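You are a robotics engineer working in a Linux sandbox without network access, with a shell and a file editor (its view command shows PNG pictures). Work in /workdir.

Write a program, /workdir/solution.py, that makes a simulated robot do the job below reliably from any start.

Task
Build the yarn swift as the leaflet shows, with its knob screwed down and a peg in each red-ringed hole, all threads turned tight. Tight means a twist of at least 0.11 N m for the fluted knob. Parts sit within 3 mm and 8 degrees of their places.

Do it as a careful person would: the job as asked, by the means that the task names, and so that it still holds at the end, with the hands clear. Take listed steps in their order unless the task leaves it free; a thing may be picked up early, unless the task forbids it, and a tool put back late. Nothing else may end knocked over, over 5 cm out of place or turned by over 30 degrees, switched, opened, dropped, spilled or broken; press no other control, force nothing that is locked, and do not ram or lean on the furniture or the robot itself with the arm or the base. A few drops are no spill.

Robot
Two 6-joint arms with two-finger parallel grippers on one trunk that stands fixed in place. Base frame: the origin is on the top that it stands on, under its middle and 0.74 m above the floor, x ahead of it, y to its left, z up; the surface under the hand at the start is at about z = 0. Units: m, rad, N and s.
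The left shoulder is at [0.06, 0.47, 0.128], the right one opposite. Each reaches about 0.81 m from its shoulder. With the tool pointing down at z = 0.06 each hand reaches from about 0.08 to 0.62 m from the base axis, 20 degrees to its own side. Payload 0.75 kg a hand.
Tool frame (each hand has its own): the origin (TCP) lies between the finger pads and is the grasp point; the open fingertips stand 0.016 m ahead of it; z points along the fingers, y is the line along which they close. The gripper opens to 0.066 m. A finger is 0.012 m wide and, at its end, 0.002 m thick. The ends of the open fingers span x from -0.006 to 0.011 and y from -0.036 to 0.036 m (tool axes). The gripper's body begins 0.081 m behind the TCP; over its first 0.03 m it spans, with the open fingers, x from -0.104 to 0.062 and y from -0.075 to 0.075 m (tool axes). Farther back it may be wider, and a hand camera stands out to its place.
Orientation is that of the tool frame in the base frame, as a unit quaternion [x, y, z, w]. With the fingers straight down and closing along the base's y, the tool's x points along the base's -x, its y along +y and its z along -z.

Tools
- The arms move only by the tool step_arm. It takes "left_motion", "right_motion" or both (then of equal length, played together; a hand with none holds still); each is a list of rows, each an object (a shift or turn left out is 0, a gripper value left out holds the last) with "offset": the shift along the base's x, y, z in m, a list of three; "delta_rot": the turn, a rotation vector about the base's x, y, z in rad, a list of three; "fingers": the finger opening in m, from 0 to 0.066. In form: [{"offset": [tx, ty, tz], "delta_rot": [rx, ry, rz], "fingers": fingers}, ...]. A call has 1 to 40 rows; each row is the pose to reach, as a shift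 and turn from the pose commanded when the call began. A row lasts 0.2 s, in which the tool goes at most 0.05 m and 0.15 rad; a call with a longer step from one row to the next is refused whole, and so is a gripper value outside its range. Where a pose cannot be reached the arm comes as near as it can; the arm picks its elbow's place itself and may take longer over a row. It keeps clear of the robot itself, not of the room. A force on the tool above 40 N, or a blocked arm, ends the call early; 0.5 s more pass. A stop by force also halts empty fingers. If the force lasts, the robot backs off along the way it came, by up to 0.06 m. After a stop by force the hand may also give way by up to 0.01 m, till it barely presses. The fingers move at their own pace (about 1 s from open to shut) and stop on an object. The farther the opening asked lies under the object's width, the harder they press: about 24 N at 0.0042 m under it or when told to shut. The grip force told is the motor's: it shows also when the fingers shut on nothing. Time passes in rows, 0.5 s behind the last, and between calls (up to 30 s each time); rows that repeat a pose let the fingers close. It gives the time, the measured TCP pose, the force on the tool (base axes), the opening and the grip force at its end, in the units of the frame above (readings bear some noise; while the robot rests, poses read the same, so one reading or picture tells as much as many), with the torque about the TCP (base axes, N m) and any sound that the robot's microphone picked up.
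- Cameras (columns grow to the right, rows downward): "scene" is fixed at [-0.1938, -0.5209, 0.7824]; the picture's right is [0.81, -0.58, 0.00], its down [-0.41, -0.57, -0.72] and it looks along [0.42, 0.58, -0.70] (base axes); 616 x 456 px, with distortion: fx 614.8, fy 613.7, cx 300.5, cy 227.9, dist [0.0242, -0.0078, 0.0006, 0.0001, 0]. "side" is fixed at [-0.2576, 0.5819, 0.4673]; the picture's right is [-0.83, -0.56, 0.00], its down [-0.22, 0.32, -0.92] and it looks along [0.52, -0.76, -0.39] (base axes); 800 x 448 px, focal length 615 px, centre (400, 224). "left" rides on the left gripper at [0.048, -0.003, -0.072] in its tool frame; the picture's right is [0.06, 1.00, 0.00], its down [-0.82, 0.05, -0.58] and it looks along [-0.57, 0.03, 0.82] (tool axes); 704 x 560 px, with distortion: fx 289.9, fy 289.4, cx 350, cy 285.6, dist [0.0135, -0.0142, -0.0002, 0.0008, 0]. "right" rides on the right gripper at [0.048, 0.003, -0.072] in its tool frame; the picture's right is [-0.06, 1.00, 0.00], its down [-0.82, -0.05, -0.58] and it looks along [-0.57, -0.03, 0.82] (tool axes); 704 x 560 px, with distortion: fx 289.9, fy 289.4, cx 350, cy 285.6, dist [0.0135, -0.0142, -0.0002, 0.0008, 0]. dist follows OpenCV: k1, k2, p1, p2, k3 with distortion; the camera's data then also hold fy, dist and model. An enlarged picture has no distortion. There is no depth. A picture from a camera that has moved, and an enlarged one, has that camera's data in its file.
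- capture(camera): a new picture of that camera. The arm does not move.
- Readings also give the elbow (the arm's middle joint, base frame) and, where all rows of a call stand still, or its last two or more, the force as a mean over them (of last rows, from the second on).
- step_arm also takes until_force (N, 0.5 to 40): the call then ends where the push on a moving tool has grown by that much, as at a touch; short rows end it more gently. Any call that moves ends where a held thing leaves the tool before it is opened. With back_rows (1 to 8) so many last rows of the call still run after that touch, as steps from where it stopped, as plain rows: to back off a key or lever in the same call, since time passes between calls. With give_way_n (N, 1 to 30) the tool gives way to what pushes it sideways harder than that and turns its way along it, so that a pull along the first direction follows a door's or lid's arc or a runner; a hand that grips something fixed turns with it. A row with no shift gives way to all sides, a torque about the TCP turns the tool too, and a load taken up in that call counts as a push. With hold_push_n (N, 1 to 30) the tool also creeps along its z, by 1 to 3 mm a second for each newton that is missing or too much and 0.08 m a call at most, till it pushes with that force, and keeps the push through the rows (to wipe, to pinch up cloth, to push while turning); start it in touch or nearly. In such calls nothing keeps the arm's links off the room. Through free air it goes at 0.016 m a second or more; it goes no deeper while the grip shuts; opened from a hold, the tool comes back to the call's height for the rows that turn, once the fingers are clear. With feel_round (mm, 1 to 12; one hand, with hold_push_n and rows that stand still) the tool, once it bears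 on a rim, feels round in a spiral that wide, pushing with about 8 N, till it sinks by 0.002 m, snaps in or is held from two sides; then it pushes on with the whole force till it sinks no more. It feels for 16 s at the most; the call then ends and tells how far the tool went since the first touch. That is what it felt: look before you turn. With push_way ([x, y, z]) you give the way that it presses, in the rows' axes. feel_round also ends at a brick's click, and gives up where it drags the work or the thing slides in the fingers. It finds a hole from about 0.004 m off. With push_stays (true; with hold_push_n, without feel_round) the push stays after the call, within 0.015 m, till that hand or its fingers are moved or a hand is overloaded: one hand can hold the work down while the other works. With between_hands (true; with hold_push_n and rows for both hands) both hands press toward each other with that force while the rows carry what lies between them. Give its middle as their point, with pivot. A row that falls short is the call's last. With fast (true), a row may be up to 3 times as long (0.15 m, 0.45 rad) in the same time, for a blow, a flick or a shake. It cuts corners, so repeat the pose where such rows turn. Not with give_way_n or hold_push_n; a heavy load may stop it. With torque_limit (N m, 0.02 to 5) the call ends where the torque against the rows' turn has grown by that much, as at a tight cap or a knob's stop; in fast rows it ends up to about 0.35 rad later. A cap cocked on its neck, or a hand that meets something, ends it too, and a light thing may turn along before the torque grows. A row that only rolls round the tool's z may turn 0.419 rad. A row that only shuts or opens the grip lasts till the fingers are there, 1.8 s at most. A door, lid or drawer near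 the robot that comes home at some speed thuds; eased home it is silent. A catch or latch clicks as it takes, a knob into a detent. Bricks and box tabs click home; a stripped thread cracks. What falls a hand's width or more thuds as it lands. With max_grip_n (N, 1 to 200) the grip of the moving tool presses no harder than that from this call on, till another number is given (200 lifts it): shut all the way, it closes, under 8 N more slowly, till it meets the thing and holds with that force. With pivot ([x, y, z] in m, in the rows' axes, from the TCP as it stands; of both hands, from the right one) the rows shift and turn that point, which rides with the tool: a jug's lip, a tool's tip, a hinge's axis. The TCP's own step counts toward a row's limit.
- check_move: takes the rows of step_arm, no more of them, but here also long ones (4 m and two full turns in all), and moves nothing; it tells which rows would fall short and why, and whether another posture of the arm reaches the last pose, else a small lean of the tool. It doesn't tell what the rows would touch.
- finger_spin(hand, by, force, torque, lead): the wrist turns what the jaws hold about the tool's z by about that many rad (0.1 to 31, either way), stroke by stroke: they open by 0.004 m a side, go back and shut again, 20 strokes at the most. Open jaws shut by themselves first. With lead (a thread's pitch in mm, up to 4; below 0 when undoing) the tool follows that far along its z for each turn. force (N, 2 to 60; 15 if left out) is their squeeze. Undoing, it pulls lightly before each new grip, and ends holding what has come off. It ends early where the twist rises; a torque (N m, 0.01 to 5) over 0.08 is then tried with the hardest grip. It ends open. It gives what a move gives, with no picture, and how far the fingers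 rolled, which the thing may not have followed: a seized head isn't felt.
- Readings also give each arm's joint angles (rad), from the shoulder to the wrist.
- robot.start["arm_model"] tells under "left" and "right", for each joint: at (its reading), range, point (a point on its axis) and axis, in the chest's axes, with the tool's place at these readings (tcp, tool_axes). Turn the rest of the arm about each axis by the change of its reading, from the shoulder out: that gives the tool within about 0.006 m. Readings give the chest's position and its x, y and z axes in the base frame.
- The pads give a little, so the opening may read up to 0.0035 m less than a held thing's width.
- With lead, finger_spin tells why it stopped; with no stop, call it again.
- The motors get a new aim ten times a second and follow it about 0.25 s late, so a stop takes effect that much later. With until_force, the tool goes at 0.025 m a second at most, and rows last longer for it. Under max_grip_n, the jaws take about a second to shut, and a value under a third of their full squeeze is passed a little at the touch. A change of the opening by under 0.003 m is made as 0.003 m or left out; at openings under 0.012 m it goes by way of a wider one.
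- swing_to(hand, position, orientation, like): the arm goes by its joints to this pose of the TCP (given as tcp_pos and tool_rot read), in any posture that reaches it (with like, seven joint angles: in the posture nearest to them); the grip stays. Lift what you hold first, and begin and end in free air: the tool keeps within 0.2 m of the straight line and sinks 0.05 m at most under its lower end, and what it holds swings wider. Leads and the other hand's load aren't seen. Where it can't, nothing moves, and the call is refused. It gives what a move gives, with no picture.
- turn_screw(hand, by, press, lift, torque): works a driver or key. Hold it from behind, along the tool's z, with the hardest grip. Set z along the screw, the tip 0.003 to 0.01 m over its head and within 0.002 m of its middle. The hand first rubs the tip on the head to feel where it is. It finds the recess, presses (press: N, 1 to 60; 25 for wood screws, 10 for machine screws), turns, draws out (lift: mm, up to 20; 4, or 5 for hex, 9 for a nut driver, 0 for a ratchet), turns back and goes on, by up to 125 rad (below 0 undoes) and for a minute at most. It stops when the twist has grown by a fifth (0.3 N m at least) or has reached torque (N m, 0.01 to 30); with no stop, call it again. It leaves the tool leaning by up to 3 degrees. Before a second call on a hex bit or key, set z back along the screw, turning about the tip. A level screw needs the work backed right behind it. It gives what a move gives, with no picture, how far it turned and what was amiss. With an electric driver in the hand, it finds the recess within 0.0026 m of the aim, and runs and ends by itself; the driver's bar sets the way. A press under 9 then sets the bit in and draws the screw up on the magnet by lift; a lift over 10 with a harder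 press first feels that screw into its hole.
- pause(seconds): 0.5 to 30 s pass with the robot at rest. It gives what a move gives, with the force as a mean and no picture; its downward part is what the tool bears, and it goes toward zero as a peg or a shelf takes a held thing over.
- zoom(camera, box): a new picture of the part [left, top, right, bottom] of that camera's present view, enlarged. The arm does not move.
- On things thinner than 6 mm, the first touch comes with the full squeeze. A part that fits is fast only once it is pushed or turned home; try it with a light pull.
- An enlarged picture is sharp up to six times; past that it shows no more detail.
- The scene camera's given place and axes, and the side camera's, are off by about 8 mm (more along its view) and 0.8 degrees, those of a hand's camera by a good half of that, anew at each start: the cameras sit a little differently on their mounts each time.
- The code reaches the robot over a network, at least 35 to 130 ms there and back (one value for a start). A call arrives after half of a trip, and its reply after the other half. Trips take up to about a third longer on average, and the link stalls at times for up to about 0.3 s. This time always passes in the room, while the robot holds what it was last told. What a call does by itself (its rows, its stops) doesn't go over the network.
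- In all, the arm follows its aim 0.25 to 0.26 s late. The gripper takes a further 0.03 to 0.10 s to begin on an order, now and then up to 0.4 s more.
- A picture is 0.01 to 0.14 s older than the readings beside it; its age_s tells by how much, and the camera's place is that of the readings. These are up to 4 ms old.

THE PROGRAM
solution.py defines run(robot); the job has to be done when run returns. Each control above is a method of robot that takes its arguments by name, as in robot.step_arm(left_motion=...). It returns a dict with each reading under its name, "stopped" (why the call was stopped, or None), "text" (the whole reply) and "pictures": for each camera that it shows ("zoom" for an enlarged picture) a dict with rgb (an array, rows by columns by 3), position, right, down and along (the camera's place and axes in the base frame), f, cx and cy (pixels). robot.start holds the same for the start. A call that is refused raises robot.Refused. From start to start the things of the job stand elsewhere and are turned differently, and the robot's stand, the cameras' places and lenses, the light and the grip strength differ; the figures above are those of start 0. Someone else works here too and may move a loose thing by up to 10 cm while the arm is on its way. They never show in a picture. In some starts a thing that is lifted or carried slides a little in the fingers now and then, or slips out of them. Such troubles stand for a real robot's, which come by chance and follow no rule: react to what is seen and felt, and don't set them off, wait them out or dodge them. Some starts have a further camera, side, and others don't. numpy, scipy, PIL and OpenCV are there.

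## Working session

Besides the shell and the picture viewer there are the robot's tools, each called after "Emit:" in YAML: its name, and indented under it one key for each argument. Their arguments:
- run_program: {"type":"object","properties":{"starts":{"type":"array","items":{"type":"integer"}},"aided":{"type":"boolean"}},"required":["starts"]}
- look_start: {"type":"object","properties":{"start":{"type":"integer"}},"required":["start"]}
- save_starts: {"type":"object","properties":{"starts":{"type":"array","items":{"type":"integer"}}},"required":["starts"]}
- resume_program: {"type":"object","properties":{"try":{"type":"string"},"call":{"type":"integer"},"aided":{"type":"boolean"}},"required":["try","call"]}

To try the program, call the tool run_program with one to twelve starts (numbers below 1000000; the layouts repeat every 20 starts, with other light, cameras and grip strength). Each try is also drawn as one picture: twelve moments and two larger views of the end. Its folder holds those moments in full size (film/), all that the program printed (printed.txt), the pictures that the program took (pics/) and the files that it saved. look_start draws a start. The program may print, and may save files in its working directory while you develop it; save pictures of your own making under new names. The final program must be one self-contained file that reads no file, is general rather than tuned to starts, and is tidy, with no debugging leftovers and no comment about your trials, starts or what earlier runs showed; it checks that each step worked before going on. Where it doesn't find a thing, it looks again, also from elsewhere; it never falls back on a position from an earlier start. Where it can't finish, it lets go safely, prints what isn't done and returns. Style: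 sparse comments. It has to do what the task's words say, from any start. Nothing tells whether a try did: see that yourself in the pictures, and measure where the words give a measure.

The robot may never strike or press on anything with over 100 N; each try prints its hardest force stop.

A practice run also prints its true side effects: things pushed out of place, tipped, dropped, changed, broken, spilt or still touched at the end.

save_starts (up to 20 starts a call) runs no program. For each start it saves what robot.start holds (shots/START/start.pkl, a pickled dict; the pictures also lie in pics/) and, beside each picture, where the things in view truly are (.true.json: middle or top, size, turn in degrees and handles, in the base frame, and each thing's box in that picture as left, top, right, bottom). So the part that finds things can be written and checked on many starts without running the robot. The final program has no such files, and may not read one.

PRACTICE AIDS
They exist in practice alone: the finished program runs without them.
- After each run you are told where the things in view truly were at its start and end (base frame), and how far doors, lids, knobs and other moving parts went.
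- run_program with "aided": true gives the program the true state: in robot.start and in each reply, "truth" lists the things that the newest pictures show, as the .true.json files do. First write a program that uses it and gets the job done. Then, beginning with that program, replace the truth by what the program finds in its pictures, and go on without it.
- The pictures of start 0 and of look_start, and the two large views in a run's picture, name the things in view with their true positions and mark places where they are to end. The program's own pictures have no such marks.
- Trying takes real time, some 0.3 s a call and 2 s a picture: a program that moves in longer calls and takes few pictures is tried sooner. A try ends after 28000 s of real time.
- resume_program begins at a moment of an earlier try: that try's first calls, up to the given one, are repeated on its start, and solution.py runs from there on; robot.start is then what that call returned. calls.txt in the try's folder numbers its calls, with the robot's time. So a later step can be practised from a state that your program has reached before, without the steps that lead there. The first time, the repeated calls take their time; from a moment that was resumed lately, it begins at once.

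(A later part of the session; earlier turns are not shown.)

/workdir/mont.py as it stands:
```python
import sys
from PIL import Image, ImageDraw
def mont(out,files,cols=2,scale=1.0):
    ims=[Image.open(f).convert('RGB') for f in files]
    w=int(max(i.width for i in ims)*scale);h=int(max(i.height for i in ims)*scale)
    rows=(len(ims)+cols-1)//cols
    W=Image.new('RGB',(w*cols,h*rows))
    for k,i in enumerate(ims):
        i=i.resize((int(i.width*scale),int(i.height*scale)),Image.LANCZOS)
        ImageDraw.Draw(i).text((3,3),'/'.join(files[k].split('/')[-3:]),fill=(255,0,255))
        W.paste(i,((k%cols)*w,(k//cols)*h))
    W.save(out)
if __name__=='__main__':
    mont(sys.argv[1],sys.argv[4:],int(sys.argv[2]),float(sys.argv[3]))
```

View /tmp/m1.png

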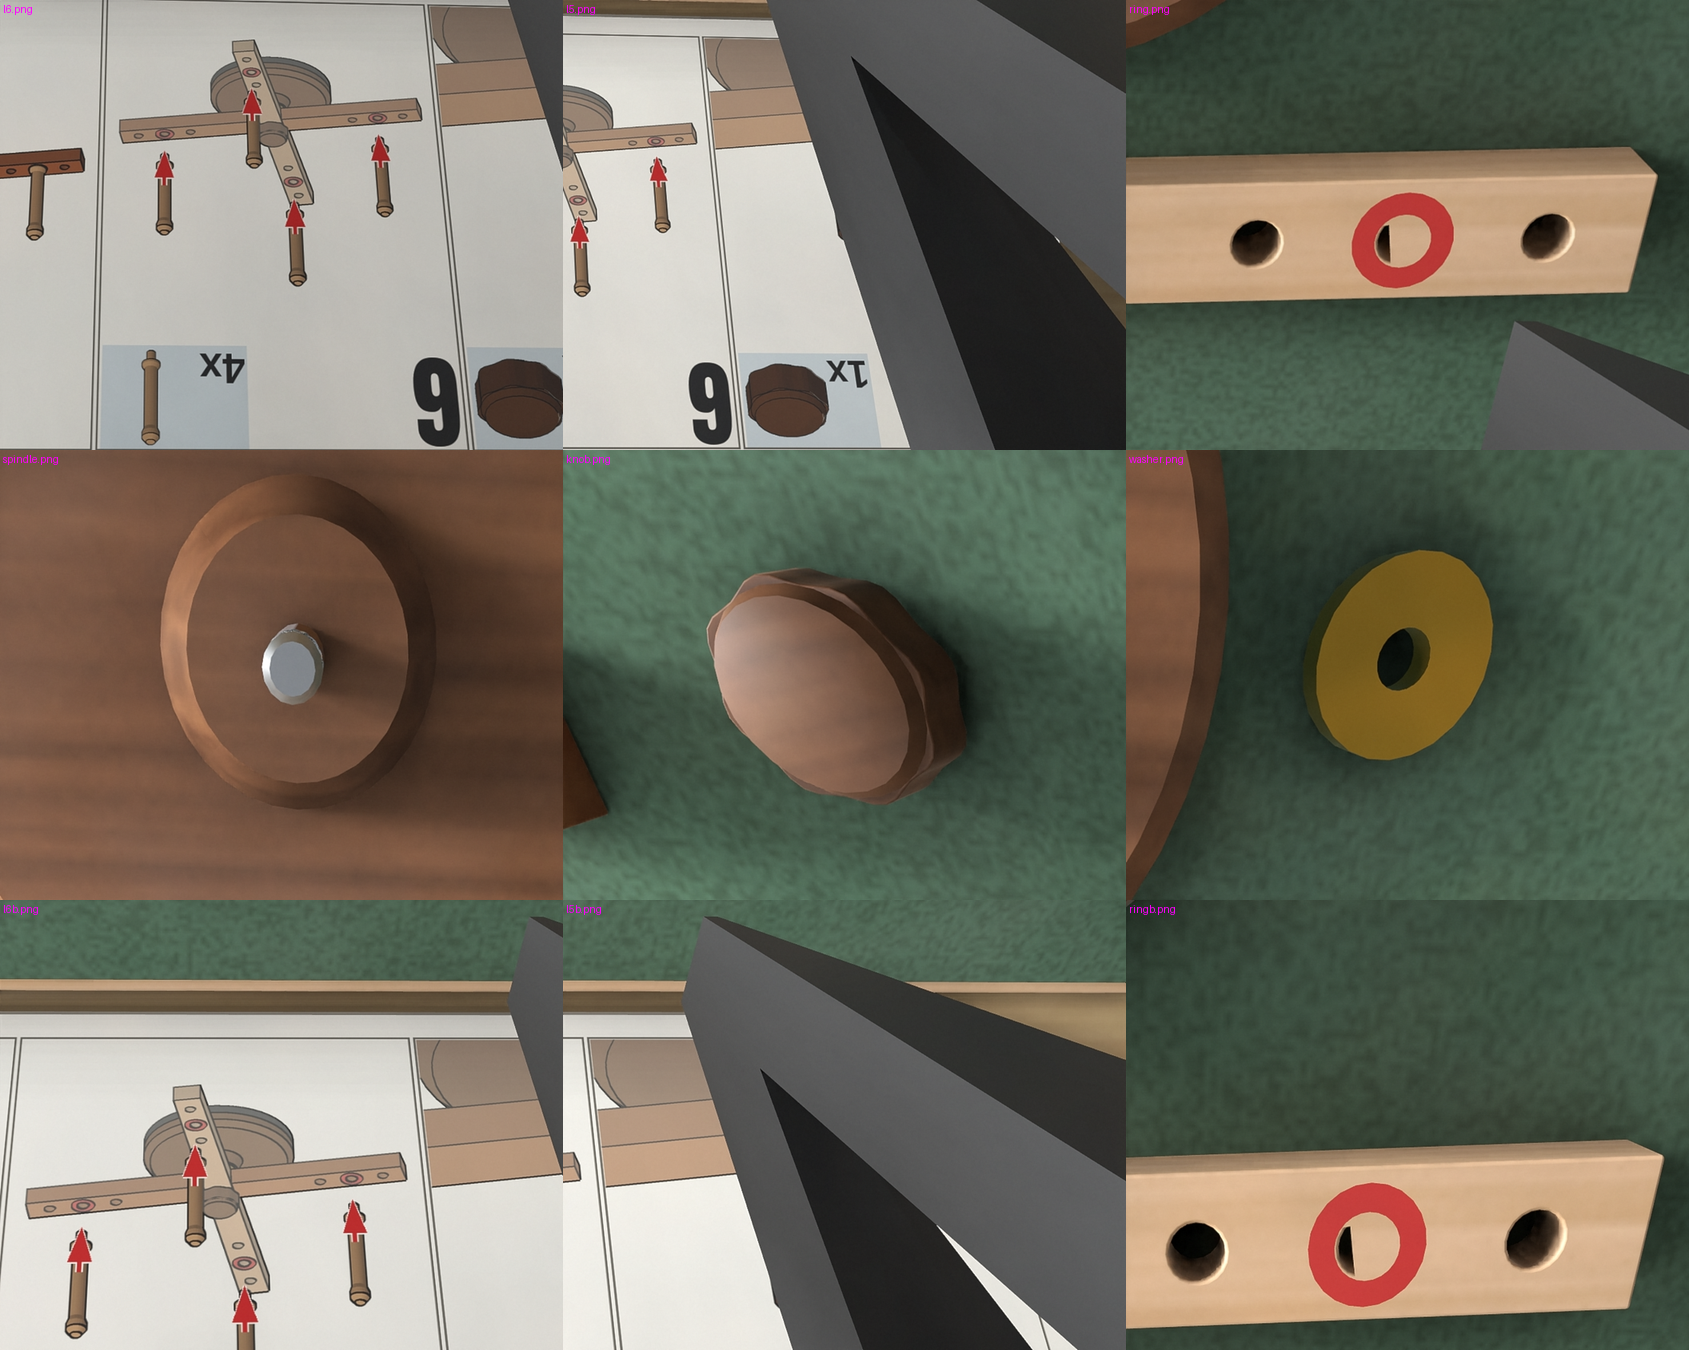

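View /workdir/runs/003_start0/film.png

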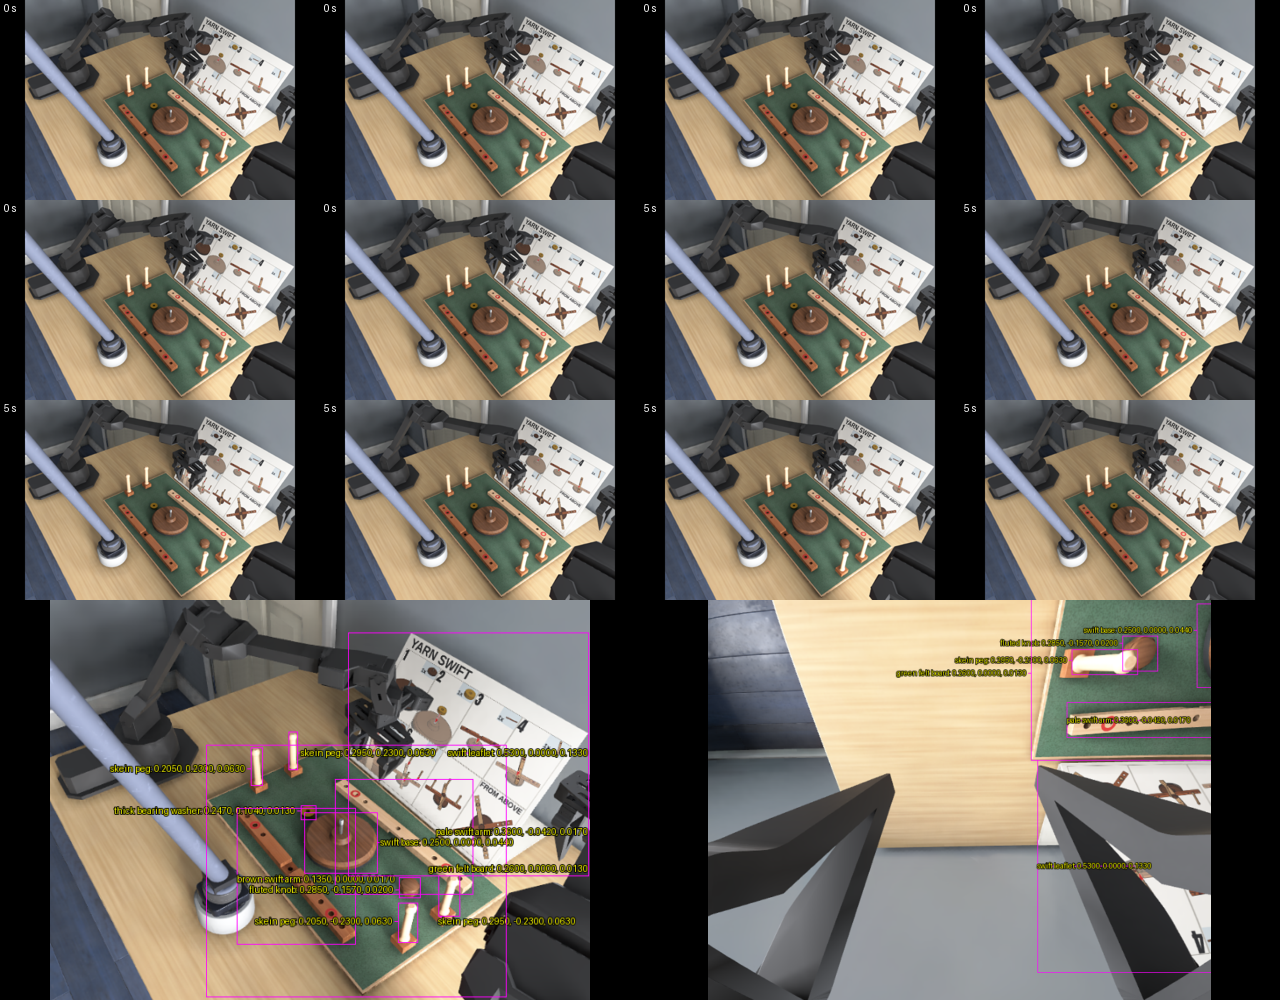

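```bash
mkdir -p /workdir/dev; cd /workdir; cat > solution.py <<'E'
import numpy as np, time, pickle, os
from scipy.spatial.transform import Rotation as Rot
LOG=[]
def tool(yaw,tilt=0,az=0):
    R=Rot.from_rotvec([0,0,yaw])*Rot.from_quat([0,1,0,0])
    return Rot.from_rotvec(tilt*np.array([np.sin(az),-np.cos(az),0]))*R
def run(robot):
    print(os.getcwd(), os.listdir('.'), os.path.exists('/workdir/mont.py'), os.cpu_count())
    st={'r':robot.start}
    def log(kind,r,**k):
        d={a:b for a,b in r.items() if a not in('pictures','text')}
        d['pictures']={c:{a:b for a,b in p.items() if a!='rgb'} for c,p in r['pictures'].items()}
        LOG.append((kind,k,d))
    log('start',robot.start)
    def step(h,rows,**k):
        r=robot.step_arm(**{h+'_motion':rows},**k); st['r']=r; log('step',r,h=h,rows=rows); return r
    def go(h,p,R,v=0.03):
        r=st['r']; d=np.array(p)-r[h+'_tcp_pos']; w=(R*Rot.from_quat(r[h+'_tool_rot']).inv()).as_rotvec()
        n=int(max(np.linalg.norm(d)/v,np.linalg.norm(w)/0.14))+1
        r=step(h,[{'offset':list(d*i/n),'delta_rot':list(w*i/n)} for i in range(1,n+1)])
        print(h,np.round(p,3),'err',np.round((np.array(r[h+'_tcp_pos'])-p)*1000,1),np.round(np.degrees((Rot.from_quat(r[h+'_tool_rot'])*R.inv()).as_rotvec()),1),r[h+'_wrist_force'],r['stopped'])
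    def pic(h):
        log('pic',robot.capture(camera=h),h=h)
    t0=time.time()
    for h,s in (('left',1),('right',-1)):
        for p,yaw,tilt in [((0.29,0.02,0.22),0,0),((0.29,0.02,0.15),0,0),((0.25,0.0,0.13),0,0),((0.25,0.0,0.13),0.8,0),((0.25,0.0,0.13),1.57,0),((0.25,0.0,0.13),-0.8,0),((0.25,0.0,0.13),-1.57,0),
                           ((0.25,0.1,0.16),-1.57,0),((0.25,0.2,0.2),-1.57,0),((0.15,0.1,0.18),-1.0,0),((0.33,0.12,0.18),-1.57,0),((0.25,0.03,0.15),-1.0,0.4),((0.25,0.03,0.15),0,0.4),((0.25,0.0,0.13),0,0)]:
            go(h,(p[0],p[1]*s,p[2]),tool(yaw*s,tilt,-1.1*s)); pic(h)
        print('real',time.time()-t0)
        if h=='left':
            for ax in range(3):
                for d in [0.001]*4+[-0.001]*8+[0.002]*3:
                    o=[0,0,0];o[ax]=d
                    a=np.array(st['r'][h+'_tcp_pos']); r=step(h,[{'offset':o}])
                    print(ax,d,np.round((r[h+'_tcp_pos']-a)*1000,1),r[h+'_tool_rot'],r[h+'_wrist_force'])
            print('real',time.time()-t0)
        go(h,(0.3,0.35*s,0.26),tool(0))
    pickle.dump(LOG,open('log.pkl','wb'))
E
```

```text
(no output)
```

Emit:
run_program:
  starts: [0]
  aided: true

```text
start 0: the program ran to its end; ended at 94 s after 103 calls; force stops 0; side effects: none; picture: runs/004_start0/film.png
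truly, at the start (base frame, m): swift base middle [0.25, 0.0, 0.044], turned -90.0 degrees; thick bearing washer middle [0.247, 0.104, 0.013], turned 97.0 degrees; brown swift arm middle [0.135, 0.0, 0.017], turned -90.0 degrees; pale swift arm middle [0.36, -0.042, 0.017], turned 93.0 degrees; skein peg middle [0.295, -0.23, 0.063], turned -90.0 degrees; skein peg middle [0.295, 0.23, 0.063], turned -90.0 degrees; skein peg middle [0.205, -0.23, 0.063], turned -90.0 degrees; skein peg middle [0.205, 0.23, 0.063], turned -90.0 degrees; fluted knob middle [0.285, -0.157, 0.02], turned 104.0 degrees; green felt board middle [0.26, 0.0, 0.013], turned -90.0 degrees; swift leaflet middle [0.53, 0.0, 0.133], turned -90.0 degrees
truly, at the end (base frame, m): swift base middle [0.25, 0.0, 0.044], turned -90.0 degrees; thick bearing washer middle [0.247, 0.104, 0.013], turned 97.0 degrees; brown swift arm middle [0.135, 0.0, 0.017], turned -90.0 degrees; pale swift arm middle [0.36, -0.042, 0.017], turned 93.0 degrees; skein peg middle [0.295, -0.23, 0.063], turned -90.0 degrees; skein peg middle [0.295, 0.23, 0.063], turned -90.0 degrees; skein peg middle [0.205, -0.23, 0.063], turned -90.0 degrees; skein peg middle [0.205, 0.23, 0.063], turned -90.0 degrees; fluted knob middle [0.285, -0.157, 0.02], turned 104.0 degrees; green felt board middle [0.26, 0.0, 0.013], turned -90.0 degrees
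2.1, -2.9, 1.3]
2 0.001 [ 0.   0.1 -0.1] [-0.003, 1.0, 0.002, -0.002] [1.7, -4.0, 0.3]
2 0.001 [-0.2  1.   0.2] [-0.003, 1.0, 0.004, -0.003] [0.3, -1.6, -1.1]
2 0.001 [-0.1  0.5  0.1] [-0.003, 1.0, 0.005, -0.003] [0.0, 0.4, -0.5]
2 0.001 [-0.3  0.4  0.4] [-0.003, 1.0, 0.006, -0.003] [-0.5, -0.7, -0.6]
2 -0.001 [ 0.1 -0.1  0.2] [-0.003, 1.0, 0.006, -0.003] [0.2, -0.5, -1.7]
2 -0.001 [0.  0.  0.2] [-0.003, 1.0, 0.005, -0.003] [-0.2, -0.2, -0.9]
2 -0.001 [ 0.4 -1.1  0.3] [-0.003, 1.0, 0.003, -0.003] [0.3, -1.0, 0.1]
2 -0.001 [ 0.3 -0.5 -0.8] [-0.003, 1.0, 0.001, -0.002] [1.5, -2.9, 1.0]
2 -0.001 [0.  0.1 0.1] [-0.003, 1.0, 0.001, -0.002] [0.5, -2.5, 1.1]
2 -0.001 [ 0.2 -0.5 -0.2] [-0.003, 1.0, 0.0, -0.001] [1.3, -2.7, 1.0]
2 -0.001 [ 0.   0.2 -1.7] [-0.003, 1.0, 0.0, -0.001] [1.1, -1.9, 0.7]
2 -0.001 [ 0.  -0.1 -0.8] [-0.003, 1.0, 0.0, -0.001] [0.8, -2.1, 0.6]
2 0.002 [-0.2  0.4 -0.5] [-0.003, 1.0, 0.001, -0.002] [1.4, -3.8, 0.4]
2 0.002 [-0.3  1.2  0.1] [-0.003, 1.0, 0.003, -0.003] [-0.3, -1.1, -0.1]
2 0.002 [-0.4  0.9 -0.1] [-0.002, 1.0, 0.005, -0.004] [1.2, -1.5, -0.6]
real 26.355380535125732
left [0.3  0.35 0.26] err [ 5.1 -3.9 11.9] [-1.6  0.   0. ] [1.2, -0.1, 0.4] None
right [ 0.29 -0.02  0.22] err [-1.  -1.1 -3.8] [-0.9 -0.1  0.2] [-1.9, -3.7, -1.4] None
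right [ 0.29 -0.02  0.15] err [ 0.7  0.2 -7.9] [-1.3  0.2  0. ] [1.9, 4.8, -0.1] None
right [ 0.25 -0.    0.13] err [ 1.3 -1.   0.2] [ 0.2 -0.2 -0.1] [2.3, 3.6, 0.4] None
right [ 0.25 -0.    0.13] err [-0.2 -2.5  4.1] [-0.9 -1.2 -0.1] [-0.6, -1.9, -0.8] None
right [ 0.25 -0.    0.13] err [0.1 0.1 3.5] [-0.8 -1.5 -0. ] [-0.6, -2.4, -0.3] None
right [ 0.25 -0.    0.13] err [-3.1  2.6  0. ] [-2.   2.  -0.6] [-1.4, -0.7, -0.3] None
right [ 0.25 -0.    0.13] err [ 0.5  1.  -9.6] [-0.7  1.1  0.4] [0.9, 5.2, 0.6] None
right [ 0.25 -0.1   0.16] err [1.3 1.6 5.6] [0.4 0.1 0. ] [0.7, 2.6, 0.8] None
right [ 0.25 -0.2   0.2 ] err [1.5 2.6 3.8] [ 0.6 -0.2 -0.3] [-0.1, 1.8, 0.0] None
right [ 0.15 -0.1   0.18] err [-2.1 -8.7  2.1] [-0.9 -0.8  0.9] [0.2, -1.8, 0.3] None
right [ 0.33 -0.12  0.18] err [ 0.1  0.9 -0.1] [ 0.2  0.8 -1.1] [-1.7, -2.2, -1.8] None
right [ 0.25 -0.03  0.15] err [-1.   2.2 -5.6] [-1.2 -0.3  0.7] [1.1, 2.5, 0.5] None
right [ 0.25 -0.03  0.15] err [ 1.5 -2.4 -6.1] [-2.  -0.8 -0.7] [-0.3, -0.5, -1.3] None
right [ 0.25 -0.    0.13] err [ 1.7 -0.1  9.4] [ 1.1 -0.9 -1.1] [-1.3, -3.2, -1.2] None
real 43.13980269432068
right [ 0.3  -0.35  0.26] err [-1.1  4.4  2.7] [0.6 0.7 0.3] [0.5, 1.1, -0.1] None
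```

```bash
cd /workdir; cat runs/004_start0/printed.txt
```

```text
/workdir/runs/004_start0 ['.link', 'solution.py', 'printed.txt', 'pics'] True 2
left [0.29 0.02 0.22] err [ 0.5 -2.  -6.7] [0.6 0.3 0.2] [1.9, -5.7, 1.7] None
left [0.29 0.02 0.15] err [-1.   1.7  1.5] [ 0.3  0.2 -0.1] [2.4, -4.3, 0.6] None
left [0.25 0.   0.13] err [-1.4  0.7  4.7] [-0.6 -0.6 -0.6] [1.9, -2.8, -0.3] None
left [0.25 0.   0.13] err [1.  4.3 3.6] [ 0.7 -1.2  0.1] [-2.4, 4.8, -0.3] None
left [0.25 0.   0.13] err [0.9 1.  0.2] [ 0.6 -1.   0. ] [-0.8, 3.1, 0.2] None
left [0.25 0.   0.13] err [-2.6 -2.  -1.5] [2.  1.8 0.7] [-2.0, 4.0, -0.7] None
left [0.25 0.   0.13] err [-0.3 -2.3 -8.5] [ 0.8  1.5 -0.2] [1.3, -2.5, -0.7] None
left [0.25 0.1  0.16] err [ 0.6 -0.4  6.9] [-0.8 -0.   0. ] [1.2, -2.0, -0.1] None
left [0.25 0.2  0.2 ] err [ 1.1 -1.9  5.6] [-0.5 -0.2 -0.1] [1.2, -1.8, 0.4] None
left [0.15 0.1  0.18] err [0.5 7.4 0.3] [ 0.9 -0.5 -0.6] [-0.3, 2.2, -1.8] None
left [0.33 0.12 0.18] err [-2.1 -2.  -3.1] [-0.3  1.1  0.8] [-1.4, 2.7, -1.2] None
left [0.25 0.03 0.15] err [ 2.1 -1.9 -5.6] [ 1.6 -0.6 -0.2] [1.5, -2.9, -0.5] None
left [0.25 0.03 0.15] err [ 1.9 -0.2 -1.5] [ 1.4 -1.3  1.1] [1.5, -2.1, 0.7] None
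left [0.25 0.   0.13] err [-2.8  1.5  7.5] [-0.7 -0.2  0.5] [-0.7, 2.5, -1.1] None
real 14.702297687530518
0 0.001 [ 0.  -0.2  0. ] [-0.003, 1.0, -0.003, 0.0] [-1.4, 3.1, -0.4]
0 0.001 [ 0.3 -1.  -0.7] [-0.003, 1.0, -0.003, 0.0] [-2.0, 3.5, -0.8]
0 0.001 [ 0.9 -0.1  0.3] [-0.004, 1.0, -0.004, 0.001] [-0.8, 3.5, -0.8]
0 0.001 [1.2 0.2 0.3] [-0.003, 1.0, -0.004, 0.001] [-1.0, 2.8, -0.7]
0 -0.001 [0.1 0.  0. ] [-0.003, 1.0, -0.004, 0.001] [-0.2, 1.2, 0.5]
0 -0.001 [0. 0. 0.] [-0.003, 1.0, -0.004, 0.001] [0.5, 1.0, -0.1]
0 -0.001 [ 0.1 -0.5 -0.1] [-0.003, 1.0, -0.004, 0.001] [0.5, -1.0, 1.2]
0 -0.001 [-0.1  0.8 -2.1] [-0.003, 1.0, -0.004, 0.0] [1.0, -1.7, 0.9]
0 -0.001 [-0.7 -0.1 -0.4] [-0.003, 1.0, -0.003, 0.0] [0.6, -2.2, 0.1]
0 -0.001 [-1.7 -0.5 -0.2] [-0.002, 1.0, -0.003, 0.0] [1.4, -1.0, 0.5]
0 -0.001 [-0.2 -0.1  0. ] [-0.002, 1.0, -0.003, 0.0] [1.3, -0.2, -0.1]
0 -0.001 [-1.4 -0.3 -0.3] [-0.002, 1.0, -0.003, 0.0] [0.8, -1.3, 0.4]
0 0.002 [-0.1 -0.1 -0.6] [-0.002, 1.0, -0.003, 0.0] [0.8, -0.5, 0.8]
0 0.002 [0.  0.2 0. ] [-0.002, 1.0, -0.002, 0.0] [-0.4, 1.6, -0.4]
0 0.002 [1.3 0.6 0.6] [-0.004, 1.0, -0.002, 0.0] [-1.6, 2.7, -0.4]
1 0.001 [0.9 0.4 0.2] [-0.004, 1.0, -0.002, 0.0] [-0.2, 1.2, -0.6]
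1 0.001 [0.4 0.1 0. ] [-0.003, 1.0, -0.002, 0.0] [-0.1, -0.2, -0.4]
1 0.001 [ 0.   0.  -0.4] [-0.003, 1.0, -0.002, 0.0] [1.8, -2.7, 0.8]
1 0.001 [-0.5  1.1 -2.3] [-0.002, 1.0, 0.001, -0.001] [1.4, -2.8, 0.0]
1 -0.001 [0.2 0.1 0. ] [-0.002, 1.0, 0.001, -0.001] [0.5, -1.2, -0.2]
1 -0.001 [0.  0.  0.1] [-0.002, 1.0, 0.001, -0.001] [-0.1, -0.1, -0.7]
1 -0.001 [ 0.2 -0.2  1.4] [-0.002, 1.0, 0.001, -0.001] [-1.9, 2.5, -1.7]
1 -0.001 [ 0.  -0.1  0.1] [-0.002, 1.0, 0.001, -0.001] [-1.0, 1.5, -1.7]
1 -0.001 [ 0.5 -1.1  2.7] [-0.003, 1.0, -0.003, 0.0] [-1.4, 3.2, -1.5]
1 -0.001 [ 0.6 -1.3  0.6] [-0.003, 1.0, -0.004, 0.0] [-1.1, 3.9, 0.0]
1 -0.001 [-0.1 -0.2  0.7] [-0.003, 1.0, -0.004, 0.0] [-0.6, 3.6, -0.7]
1 -0.001 [ 0.4 -1.4 -0.2] [-0.003, 1.0, -0.004, 0.0] [-1.3, 3.6, -0.2]
1 0.002 [ 0.2 -0.5  0. ] [-0.003, 1.0, -0.004, 0.001] [-0.4, -1.2, 0.9]
1 0.002 [-0.4  1.3 -3.9] [-0.003, 1.0, -0.001, -0.001] [0.8, -2.7, 1.2]
1 0.002 [-0.7  1.5 -3.3] [-0.003, 1.0, 0.002, -0.002] [2.1, -2.9, 1.3]
2 0.001 [ 0.   0.1 -0.1] [-0.003, 1.0, 0.002, -0.002] [1.7, -4.0, 0.3]
2 0.001 [-0.2  1.   0.2] [-0.003, 1.0, 0.004, -0.003] [0.3, -1.6, -1.1]
2 0.001 [-0.1  0.5  0.1] [-0.003, 1.0, 0.005, -0.003] [0.0, 0.4, -0.5]
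2 0.001 [-0.3  0.4  0.4] [-0.003, 1.0, 0.006, -0.003] [-0.5, -0.7, -0.6]
2 -0.001 [ 0.1 -0.1  0.2] [-0.003, 1.0, 0.006, -0.003] [0.2, -0.5, -1.7]
2 -0.001 [0.  0.  0.2] [-0.003, 1.0, 0.005, -0.003] [-0.2, -0.2, -0.9]
2 -0.001 [ 0.4 -1.1  0.3] [-0.003, 1.0, 0.003, -0.003] [0.3, -1.0, 0.1]
2 -0.001 [ 0.3 -0.5 -0.8] [-0.003, 1.0, 0.001, -0.002] [1.5, -2.9, 1.0]
2 -0.001 [0.  0.1 0.1] [-0.003, 1.0, 0.001, -0.002] [0.5, -2.5, 1.1]
2 -0.001 [ 0.2 -0.5 -0.2] [-0.003, 1.0, 0.0, -0.001] [1.3, -2.7, 1.0]
2 -0.001 [ 0.   0.2 -1.7] [-0.003, 1.0, 0.0, -0.001] [1.1, -1.9, 0.7]
2 -0.001 [ 0.  -0.1 -0.8] [-0.003, 1.0, 0.0, -0.001] [0.8, -2.1, 0.6]
2 0.002 [-0.2  0.4 -0.5] [-0.003, 1.0, 0.001, -0.002] [1.4, -3.8, 0.4]
2 0.002 [-0.3  1.2  0.1] [-0.003, 1.0, 0.003, -0.003] [-0.3, -1.1, -0.1]
2 0.002 [-0.4  0.9 -0.1] [-0.002, 1.0, 0.005, -0.004] [1.2, -1.5, -0.6]
real 26.355380535125732
left [0.3  0.35 0.26] err [ 5.1 -3.9 11.9] [-1.6  0.   0. ] [1.2, -0.1, 0.4] None
right [ 0.29 -0.02  0.22] err [-1.  -1.1 -3.8] [-0.9 -0.1  0.2] [-1.9, -3.7, -1.4] None
right [ 0.29 -0.02  0.15] err [ 0.7  0.2 -7.9] [-1.3  0.2  0. ] [1.9, 4.8, -0.1] None
right [ 0.25 -0.    0.13] err [ 1.3 -1.   0.2] [ 0.2 -0.2 -0.1] [2.3, 3.6, 0.4] None
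right [ 0.25 -0.    0.13] err [-0.2 -2.5  4.1] [-0.9 -1.2 -0.1] [-0.6, -1.9, -0.8] None
right [ 0.25 -0.    0.13] err [0.1 0.1 3.5] [-0.8 -1.5 -0. ] [-0.6, -2.4, -0.3] None
right [ 0.25 -0.    0.13] err [-3.1  2.6  0. ] [-2.   2.  -0.6] [-1.4, -0.7, -0.3] None
right [ 0.25 -0.    0.13] err [ 0.5  1.  -9.6] [-0.7  1.1  0.4] [0.9, 5.2, 0.6] None
right [ 0.25 -0.1   0.16] err [1.3 1.6 5.6] [0.4 0.1 0. ] [0.7, 2.6, 0.8] None
right [ 0.25 -0.2   0.2 ] err [1.5 2.6 3.8] [ 0.6 -0.2 -0.3] [-0.1, 1.8, 0.0] None
right [ 0.15 -0.1   0.18] err [-2.1 -8.7  2.1] [-0.9 -0.8  0.9] [0.2, -1.8, 0.3] None
right [ 0.33 -0.12  0.18] err [ 0.1  0.9 -0.1] [ 0.2  0.8 -1.1] [-1.7, -2.2, -1.8] None
right [ 0.25 -0.03  0.15] err [-1.   2.2 -5.6] [-1.2 -0.3  0.7] [1.1, 2.5, 0.5] None
right [ 0.25 -0.03  0.15] err [ 1.5 -2.4 -6.1] [-2.  -0.8 -0.7] [-0.3, -0.5, -1.3] None
right [ 0.25 -0.    0.13] err [ 1.7 -0.1  9.4] [ 1.1 -0.9 -1.1] [-1.3, -3.2, -1.2] None
real 43.13980269432068
right [ 0.3  -0.35  0.26] err [-1.1  4.4  2.7] [0.6 0.7 0.3] [0.5, 1.1, -0.1] None
```

```bash
mkdir -p /workdir/src; cd /workdir; cat > src/a_geom.py <<'E'
import math

import cv2
import numpy as np
from scipy import ndimage
from scipy.optimize import least_squares
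from scipy.spatial.transform import Rotation

MM = 1e-3
DEG = math.pi / 180
EX, EY, EZ = np.eye(3)


# ---------------------------------------------------------------- geometry

def norm(v):
    return float(np.linalg.norm(v))


def unit(v):
    v = np.asarray(v, float)
    return v / max(norm(v), 1e-12)


def wrap(angle, period=2 * math.pi):
    return (angle + period / 2) % period - period / 2


def heading(angle):
    return np.array([math.cos(angle), math.sin(angle), 0.0])


def rot(w):
    return cv2.Rodrigues(np.array(w, float))[0]


def rotvec(R):
    w = 0.5 * np.array([R[2, 1] - R[1, 2], R[0, 2] - R[2, 0], R[1, 0] - R[0, 1]])
    s, c = norm(w), 0.5 * (R[0, 0] + R[1, 1] + R[2, 2] - 1)
    if c < -0.9:
        return Rotation.from_matrix(R).as_rotvec()
    return w * (math.atan2(s, c) / s if s > 1e-12 else 1.0)


def rot_between(a, b):
    axis = np.cross(a, b)
    return rot(unit(axis) * math.atan2(norm(axis), np.dot(a, b)))


def pose(p=(0, 0, 0), R=None):
    T = np.eye(4)
    T[:3, 3] = p
    if R is not None:
        T[:3, :3] = R
    return T


def flat_pose(p, yaw=0.0):
    return pose(p, rot(EZ * yaw))


def inv(T):
    R = T[:3, :3].T
    return pose(-R @ T[:3, 3], R)


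def apply(T, P):
    return np.asarray(P, float) @ T[:3, :3].T + T[:3, 3]


def moved(T, d):
    """T shifted by d[:3] and turned by d[3:] about its own origin, in the outer axes."""
    return pose(T[:3, 3] + d[:3], rot(d[3:]) @ T[:3, :3])


def shifted(T, d):
    return pose(T[:3, 3] + d, T[:3, :3])


def gap(A, B):
    """The d with moved(B, d) == A."""
    return np.r_[A[:3, 3] - B[:3, 3], rotvec(A[:3, :3] @ B[:3, :3].T)]


def yaw_of(T):
    return math.atan2(T[1, 0], T[0, 0])


def tilt_of(T):
    return math.acos(np.clip(T[2, 2], -1, 1))


class Chain:
    """Kinematics of one arm."""
    JOINTS = [0, 1, 3, 4, 5, 6]

    def __init__(self, model, chest):
        pick = lambda key: np.array(model[key], float)[self.JOINTS]
        self.q0, self.limits = pick('at'), pick('range')
        self.points = pick('point') + chest
        self.axes = np.array([unit(a) for a in pick('axis')])
        u, _, vt = np.linalg.svd(np.array(model['tool_axes'], float).T)
        self.tool = pose(np.array(model['tcp']) + chest, u @ vt)

    def frames(self, q):
        R, p = np.eye(3), np.zeros(3)
        points, axes = np.empty((6, 3)), np.empty((6, 3))
        for i in range(6):
            points[i], axes[i] = R @ self.points[i] + p, R @ self.axes[i]
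            R = R @ rot(self.axes[i] * (q[i] - self.q0[i]))
            p = points[i] - R @ self.points[i]
        return pose(p, R) @ self.tool, points, axes

    def forward(self, q):
        return self.frames(q)[0]

    def jacobian(self, q):
        T, points, axes = self.frames(q)
        return T, np.vstack([np.cross(axes, T[:3, 3] - points).T, axes.T])

    def inverse(self, goal, q, steps=30):
        """Joint angles near q that give this pose, or None."""
        q = np.array(q, float)
        for _ in range(steps):
            T, J = self.jacobian(q)
            e = gap(goal, T)
            if norm(e) < 1e-6:
                return q
            dq = np.linalg.solve(J.T @ J + 1e-7 * np.eye(6), J.T @ e)
            q += dq * min(1.0, 0.4 / np.abs(dq).max())
        return None
E
cat > dev/plot.py <<'E'
import numpy as np, cv2
COL=[(200,0,0),(0,140,0),(0,0,220),(200,120,0),(160,0,160),(0,150,150),(90,90,90)]
def panel(series,title='',w=600,h=260,lines=True):
    im=np.full((h,w,3),255,np.uint8)
    S=[(np.arange(len(s)),np.asarray(s,float)) if not isinstance(s,tuple) else (np.asarray(s[0],float),np.asarray(s[1],float)) for s in series]
    X=np.concatenate([s[0] for s in S]);Y=np.concatenate([s[1] for s in S])
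    x0,x1,y0,y1=np.nanmin(X),np.nanmax(X)+1e-9,np.nanmin(Y),np.nanmax(Y)+1e-9
    f=lambda x,y:(int(50+(x-x0)/(x1-x0)*(w-60)),int(h-20-(y-y0)/(y1-y0)*(h-40)))
    for t in np.linspace(0,1,5):
        y=y0+t*(y1-y0);cv2.line(im,f(x0,y),f(x1,y),(225,225,225));cv2.putText(im,'%.3g'%y,(0,f(x0,y)[1]+4),0,0.38,(0,0,0))
        x=x0+t*(x1-x0);cv2.line(im,f(x,y0),f(x,y1),(225,225,225));cv2.putText(im,'%.3g'%x,(f(x,y0)[0]-14,h-4),0,0.38,(0,0,0))
    if y0<0<y1: cv2.line(im,f(x0,0),f(x1,0),(150,150,150))
    for k,(x,y) in enumerate(S):
        P=[f(a,b) for a,b in zip(x,y) if np.isfinite(b)]
        for p in P: cv2.circle(im,p,2,COL[k%7],-1)
        if lines:
            for a,b in zip(P,P[1:]): cv2.line(im,a,b,COL[k%7],1,cv2.LINE_AA)
    cv2.putText(im,title,(55,13),0,0.45,(0,0,0))
    return im
def save(fn,panels,cols=2):
    panels=list(panels)
    while len(panels)%cols: panels.append(np.full_like(panels[0],255))
    cv2.imwrite(fn,np.vstack([np.hstack(panels[i:i+cols]) for i in range(0,len(panels),cols)])[:,:,::-1])
E
cat > dev/id1.py <<'E'
import sys,pickle; sys.path[:0]=['/workdir/src','/workdir/dev']
from a_geom import *
import plot
L=pickle.load(open('runs/004_start0/log.pkl','rb'))
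s=L[0][2]
P=[]
def rd(r,h): return pose(r[h+'_tcp_pos'],Rotation.from_quat(r[h+'_tool_rot']).as_matrix())
for h in('left','right'):
    ch=Chain(s['arm_model'][h],np.array([0,0,0.128]))
    cmd=pose(s[h+'_tcp_pos'],np.diag([-1.,1,-1]))
    cmd=rd(s,h)
    q=ch.q0;Q=[];C=[];E=[];F=[]
    for kind,k,r in L[1:]:
        if kind!='step' or k['h']!=h: continue
        row=k['rows'][-1]
        cmd=moved(cmd,np.r_[row['offset'],row.get('delta_rot',[0,0,0])])
        qj=np.array(r[h+'_joint angles'])[ch.JOINTS]
        qr=ch.inverse(rd(r,h),qj); qc=ch.inverse(cmd,qj)
        Q.append(qr);C.append(qc);E.append(qr-qj)
        F.append(ch.jacobian(qr)[1].T@np.r_[r[h+'_wrist_force'],r[h+'_torque']])
    Q,C,E,F=map(np.array,(Q,C,E,F))
    print(np.abs(E).max(0))
    if h=='left':
        for j in range(6):
            P.append(plot.panel([(C-Q)[:,j]*1000,np.clip(np.diff(Q[:,j],prepend=Q[0,j])*1000,-10,10)],f'{h} j{j} cmd-read mrad (red), dq (green)',w=800,h=200))
            P.append(plot.panel([((C-Q)[:,j]*1000,F[:,j])],'tau vs err',w=800,h=200,lines=False))
plot.save('/tmp/p.png',P)
E
python3 dev/id1.py
```

```text
[0.00175633 0.00367442 0.00676961 0.00168175 0.00550359 0.00256393]
[0.00090592 0.00119431 0.00240099 0.00217244 0.00256094 0.00176761]
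```

View /tmp/p.png

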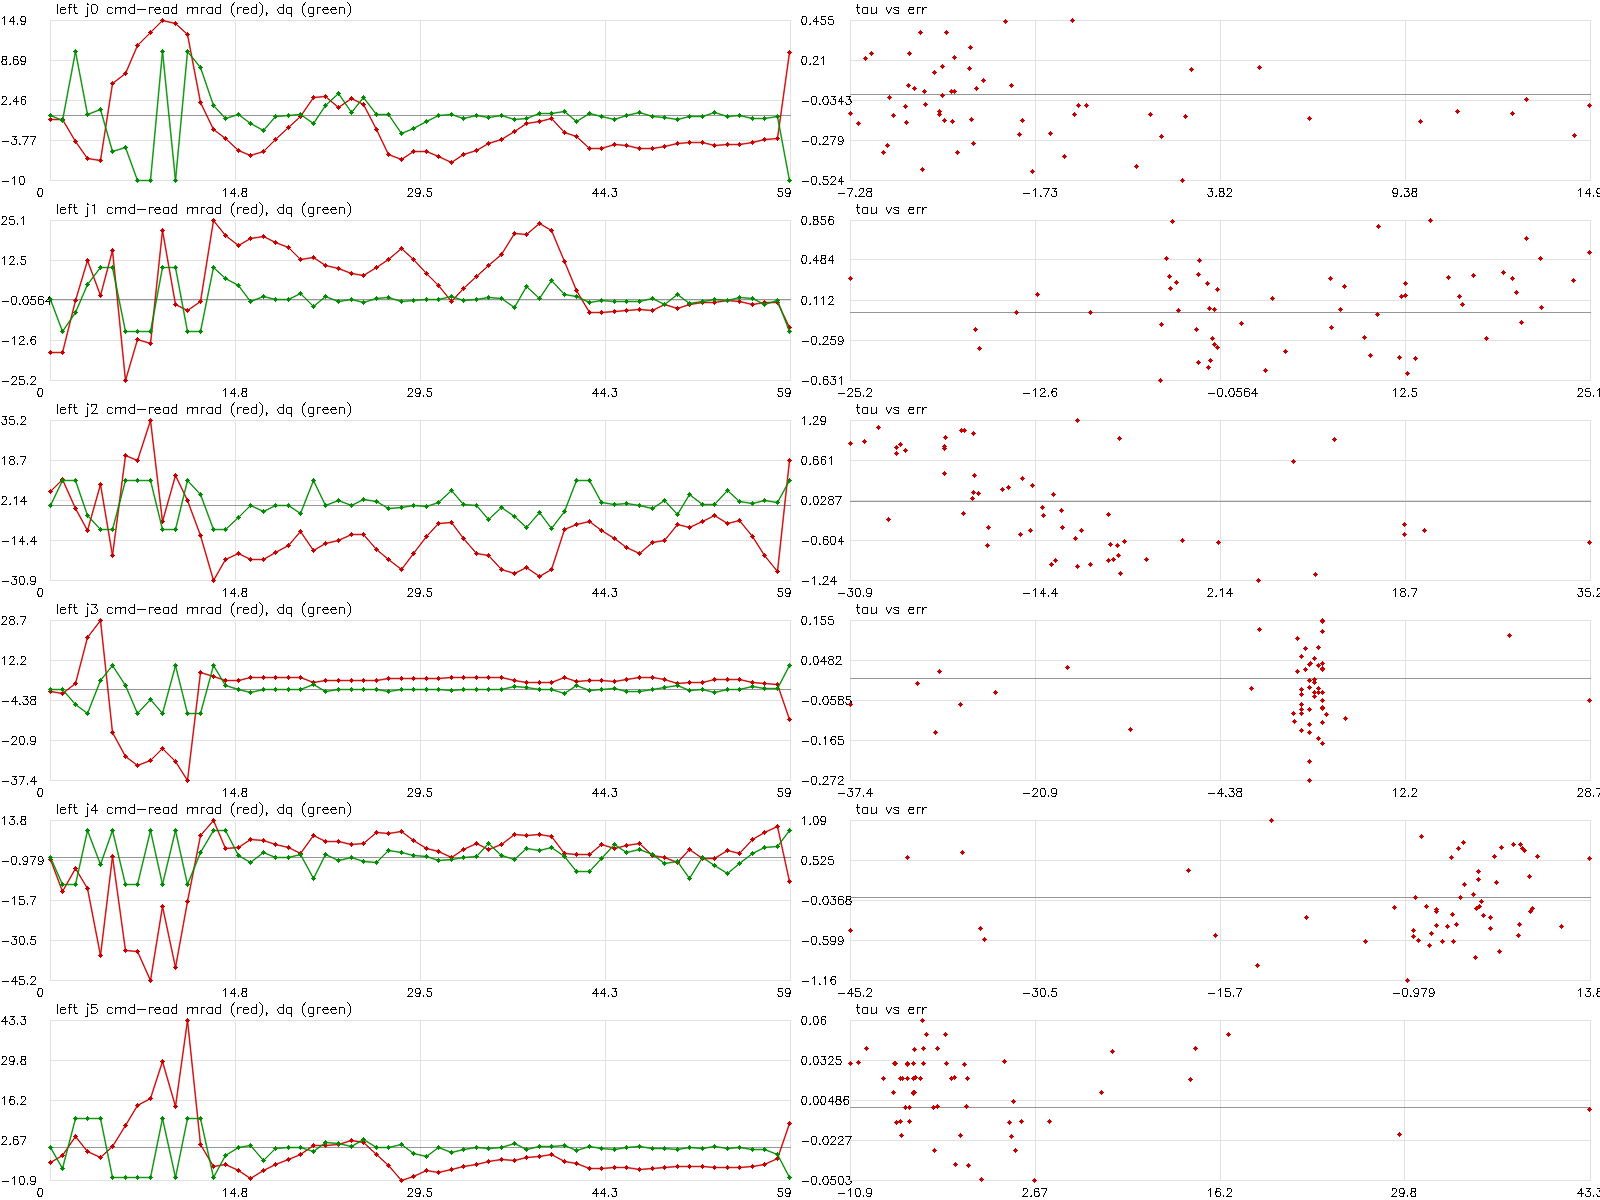

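```bash
cd /workdir; cat > dev/logrobot.py <<'E'
import pickle,time
class Log:
    def __init__(s,robot):
        s.robot=robot; s.Refused=robot.Refused; s.start=robot.start; s.L=[]; s.add('start',{},robot.start)
    def add(s,name,k,r):
        d={a:b for a,b in r.items() if a!='pictures'}
        d['pictures']={c:{a:b for a,b in p.items() if a!='rgb'} for c,p in r['pictures'].items()}
        s.L.append((name,k,d))
    def __getattr__(s,name):
        def f(**k):
            r=getattr(s.robot,name)(**k); s.add(name,k,r); return r
        return f
    def save(s): pickle.dump(s.L,open('log.pkl','wb'))
E
cat > solution.py <<'E'
import sys; sys.path[:0]=['/workdir/src','/workdir/dev']
from a_geom import *
from logrobot import Log
def run(robot):
    robot=Log(robot)
    h='left'
    ch=Chain(robot.start['arm_model'][h],np.array([0,0,0.128]))
    for p in ([0.3,0.03,0.2],):
        cmd=pose(p,np.diag([-1.,1,-1]))
        r=robot.swing_to(hand=h,position=p,orientation=[0,1,0,0],like=robot.start[h+'_joint angles']); print(r['text'])
        r=robot.pause(seconds=2); print(r['text'][:300])
        q0=ch.inverse(cmd,np.array(r[h+'_joint angles'])[ch.JOINTS])
        def to(q,n=1):
            nonlocal cmd
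            T=ch.forward(q); d=gap(T,cmd); cmd=T
            robot.step_arm(left_motion=[{'offset':list(d[:3]),'delta_rot':list(d[3:])}]*n)
        seq=list(range(1,11))+list(range(9,-11,-1))+list(range(-9,1))
        for j in range(6):
            for k in seq:
                q=q0.copy(); q[j]+=k*0.0025; to(q)
        for k in seq:
            to(q0+k*0.0025*np.array([1,1,-1,1,1,1]))
            robot.pause(seconds=1)
    robot.save()
E
```

```text
(no output)
```

Emit:
run_program:
  starts: [0]
  aided: true

```text
start 0: the program ran to its end; ended at 286 s after 322 calls; force stops 0; side effects: none; picture: runs/005_start0/film.png
truly, at the start (base frame, m): swift base middle [0.25, 0.0, 0.044], turned -90.0 degrees; thick bearing washer middle [0.247, 0.104, 0.013], turned 97.0 degrees; brown swift arm middle [0.135, 0.0, 0.017], turned -90.0 degrees; pale swift arm middle [0.36, -0.042, 0.017], turned 93.0 degrees; skein peg middle [0.295, -0.23, 0.063], turned -90.0 degrees; skein peg middle [0.295, 0.23, 0.063], turned -90.0 degrees; skein peg middle [0.205, -0.23, 0.063], turned -90.0 degrees; skein peg middle [0.205, 0.23, 0.063], turned -90.0 degrees; fluted knob middle [0.285, -0.157, 0.02], turned 104.0 degrees; green felt board middle [0.26, 0.0, 0.013], turned -90.0 degrees; swift leaflet middle [0.53, 0.0, 0.133], turned -90.0 degrees
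truly, at the end (base frame, m): swift base middle [0.25, 0.0, 0.044], turned -90.0 degrees; thick bearing washer middle [0.247, 0.104, 0.013], turned 97.0 degrees; brown swift arm middle [0.135, 0.0, 0.017], turned -90.0 degrees; pale swift arm middle [0.36, -0.042, 0.017], turned 93.0 degrees; skein peg middle [0.295, -0.23, 0.063], turned -90.0 degrees; skein peg middle [0.295, 0.23, 0.063], turned -90.0 degrees; skein peg middle [0.205, -0.23, 0.063], turned -90.0 degrees; skein peg middle [0.205, 0.23, 0.063], turned -90.0 degrees; fluted knob middle [0.285, -0.157, 0.02], turned 104.0 degrees; green felt board middle [0.26, 0.0, 0.013], turned -90.0 degrees; swift leaflet middle [0.53, 0.0, 0.133], turned -90.0 degrees
time: 1.2
left_tcp_pos: [0.3, 0.028, 0.1814]
left_tool_rot: [-0.002, 1.0, 0.017, -0.01]
left_wrist_force: [1.8, -5.3, 1.2]
left_torque: [0.04, -0.03, 0.0]
left_gripper_width: 0.0659
left_grip_force: 0.2
left_joint angles: [1.073, 0.572, 0.0, 0.888, 0.002, 1.719, 1.077]
left_elbow: [0.1611, 0.2831, 0.348]
right_tcp_pos: [0.3452, -0.3814, 0.2631]
right_tool_rot: [-0.001, 1.0, -0.003, -0.008]
right_wrist_force: [-0.3, 0.4, 0.6]
right_torque: [-0.07, 0.03, 0.02]
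right_gripper_width: 0.0659
right_grip_force: 0.1
right_joint angles: [0.302, -0.185, 0.0, 1.658, 0.0, 1.686, 0.298]
right_elbow: [0.0629, -0.469, 0.4339]
chest position: [0.0001, -0.0002, 0.1281]
chest axes: [[1.0, 0.0, 0.0], [0.0, 1.0, 0.0], [0.0, 0.0, 1.0]]
time: 3.8
left_tcp_pos: [0.2999, 0.0282, 0.1816]
left_tool_rot: [-0.002, 1.0, 0.016, -0.01]
left_wrist_force: [3.0, -3.0, 0.4]
left_mean force: [2.18, -4.42, 0.98]
left_torque: [0.01, 0.03, 0.01]
left_gripper_width: 0.0659
left_grip_force: 0.1
left_joint angles: [1.073, 0.571, 0.0, 0.89, 0.002, 1.71
```

```bash
cd /workdir; cat > dev/id2.py <<'E'
import sys,pickle; sys.path[:0]=['/workdir/src','/workdir/dev']
from a_geom import *
import plot
L=pickle.load(open(sys.argv[1]+'/log.pkl','rb'))
s=L[0][2]
P=[]
def rd(r,h): return pose(r[h+'_tcp_pos'],Rotation.from_quat(r[h+'_tool_rot']).as_matrix())
h='left'
ch=Chain(s['arm_model'][h],np.array([0,0,0.128]))
Q=[];C=[];QJ=[]
for kind,k,r in L[1:]:
    if kind=='swing_to': cmd=pose(k['position'],Rotation.from_quat(k['orientation']).as_matrix())
    if kind=='step_arm':
        row=k[h+'_motion'][-1]
        cmd=moved(cmd,np.r_[row['offset'],row.get('delta_rot',[0,0,0])])
    qj=np.array(r[h+'_joint angles'])[ch.JOINTS]
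    qr=ch.inverse(rd(r,h),qj); qc=ch.inverse(cmd,qj)
    Q.append(qr);C.append(qc);QJ.append(qj)
Q,C,QJ=map(np.array,(Q,C,QJ))
for j in range(6):
    P.append(plot.panel([(C-C[0])[:,j]*1000,(QJ-C[0])[:,j]*1000,(Q-C[0])[:,j]*1000],f'j{j} cmd red, joint read green, from pose blue',w=1600,h=230))
plot.save('/tmp/p.png',P,1)
E
python3 dev/id2.py runs/005_start0
```

```text
(no output)
```

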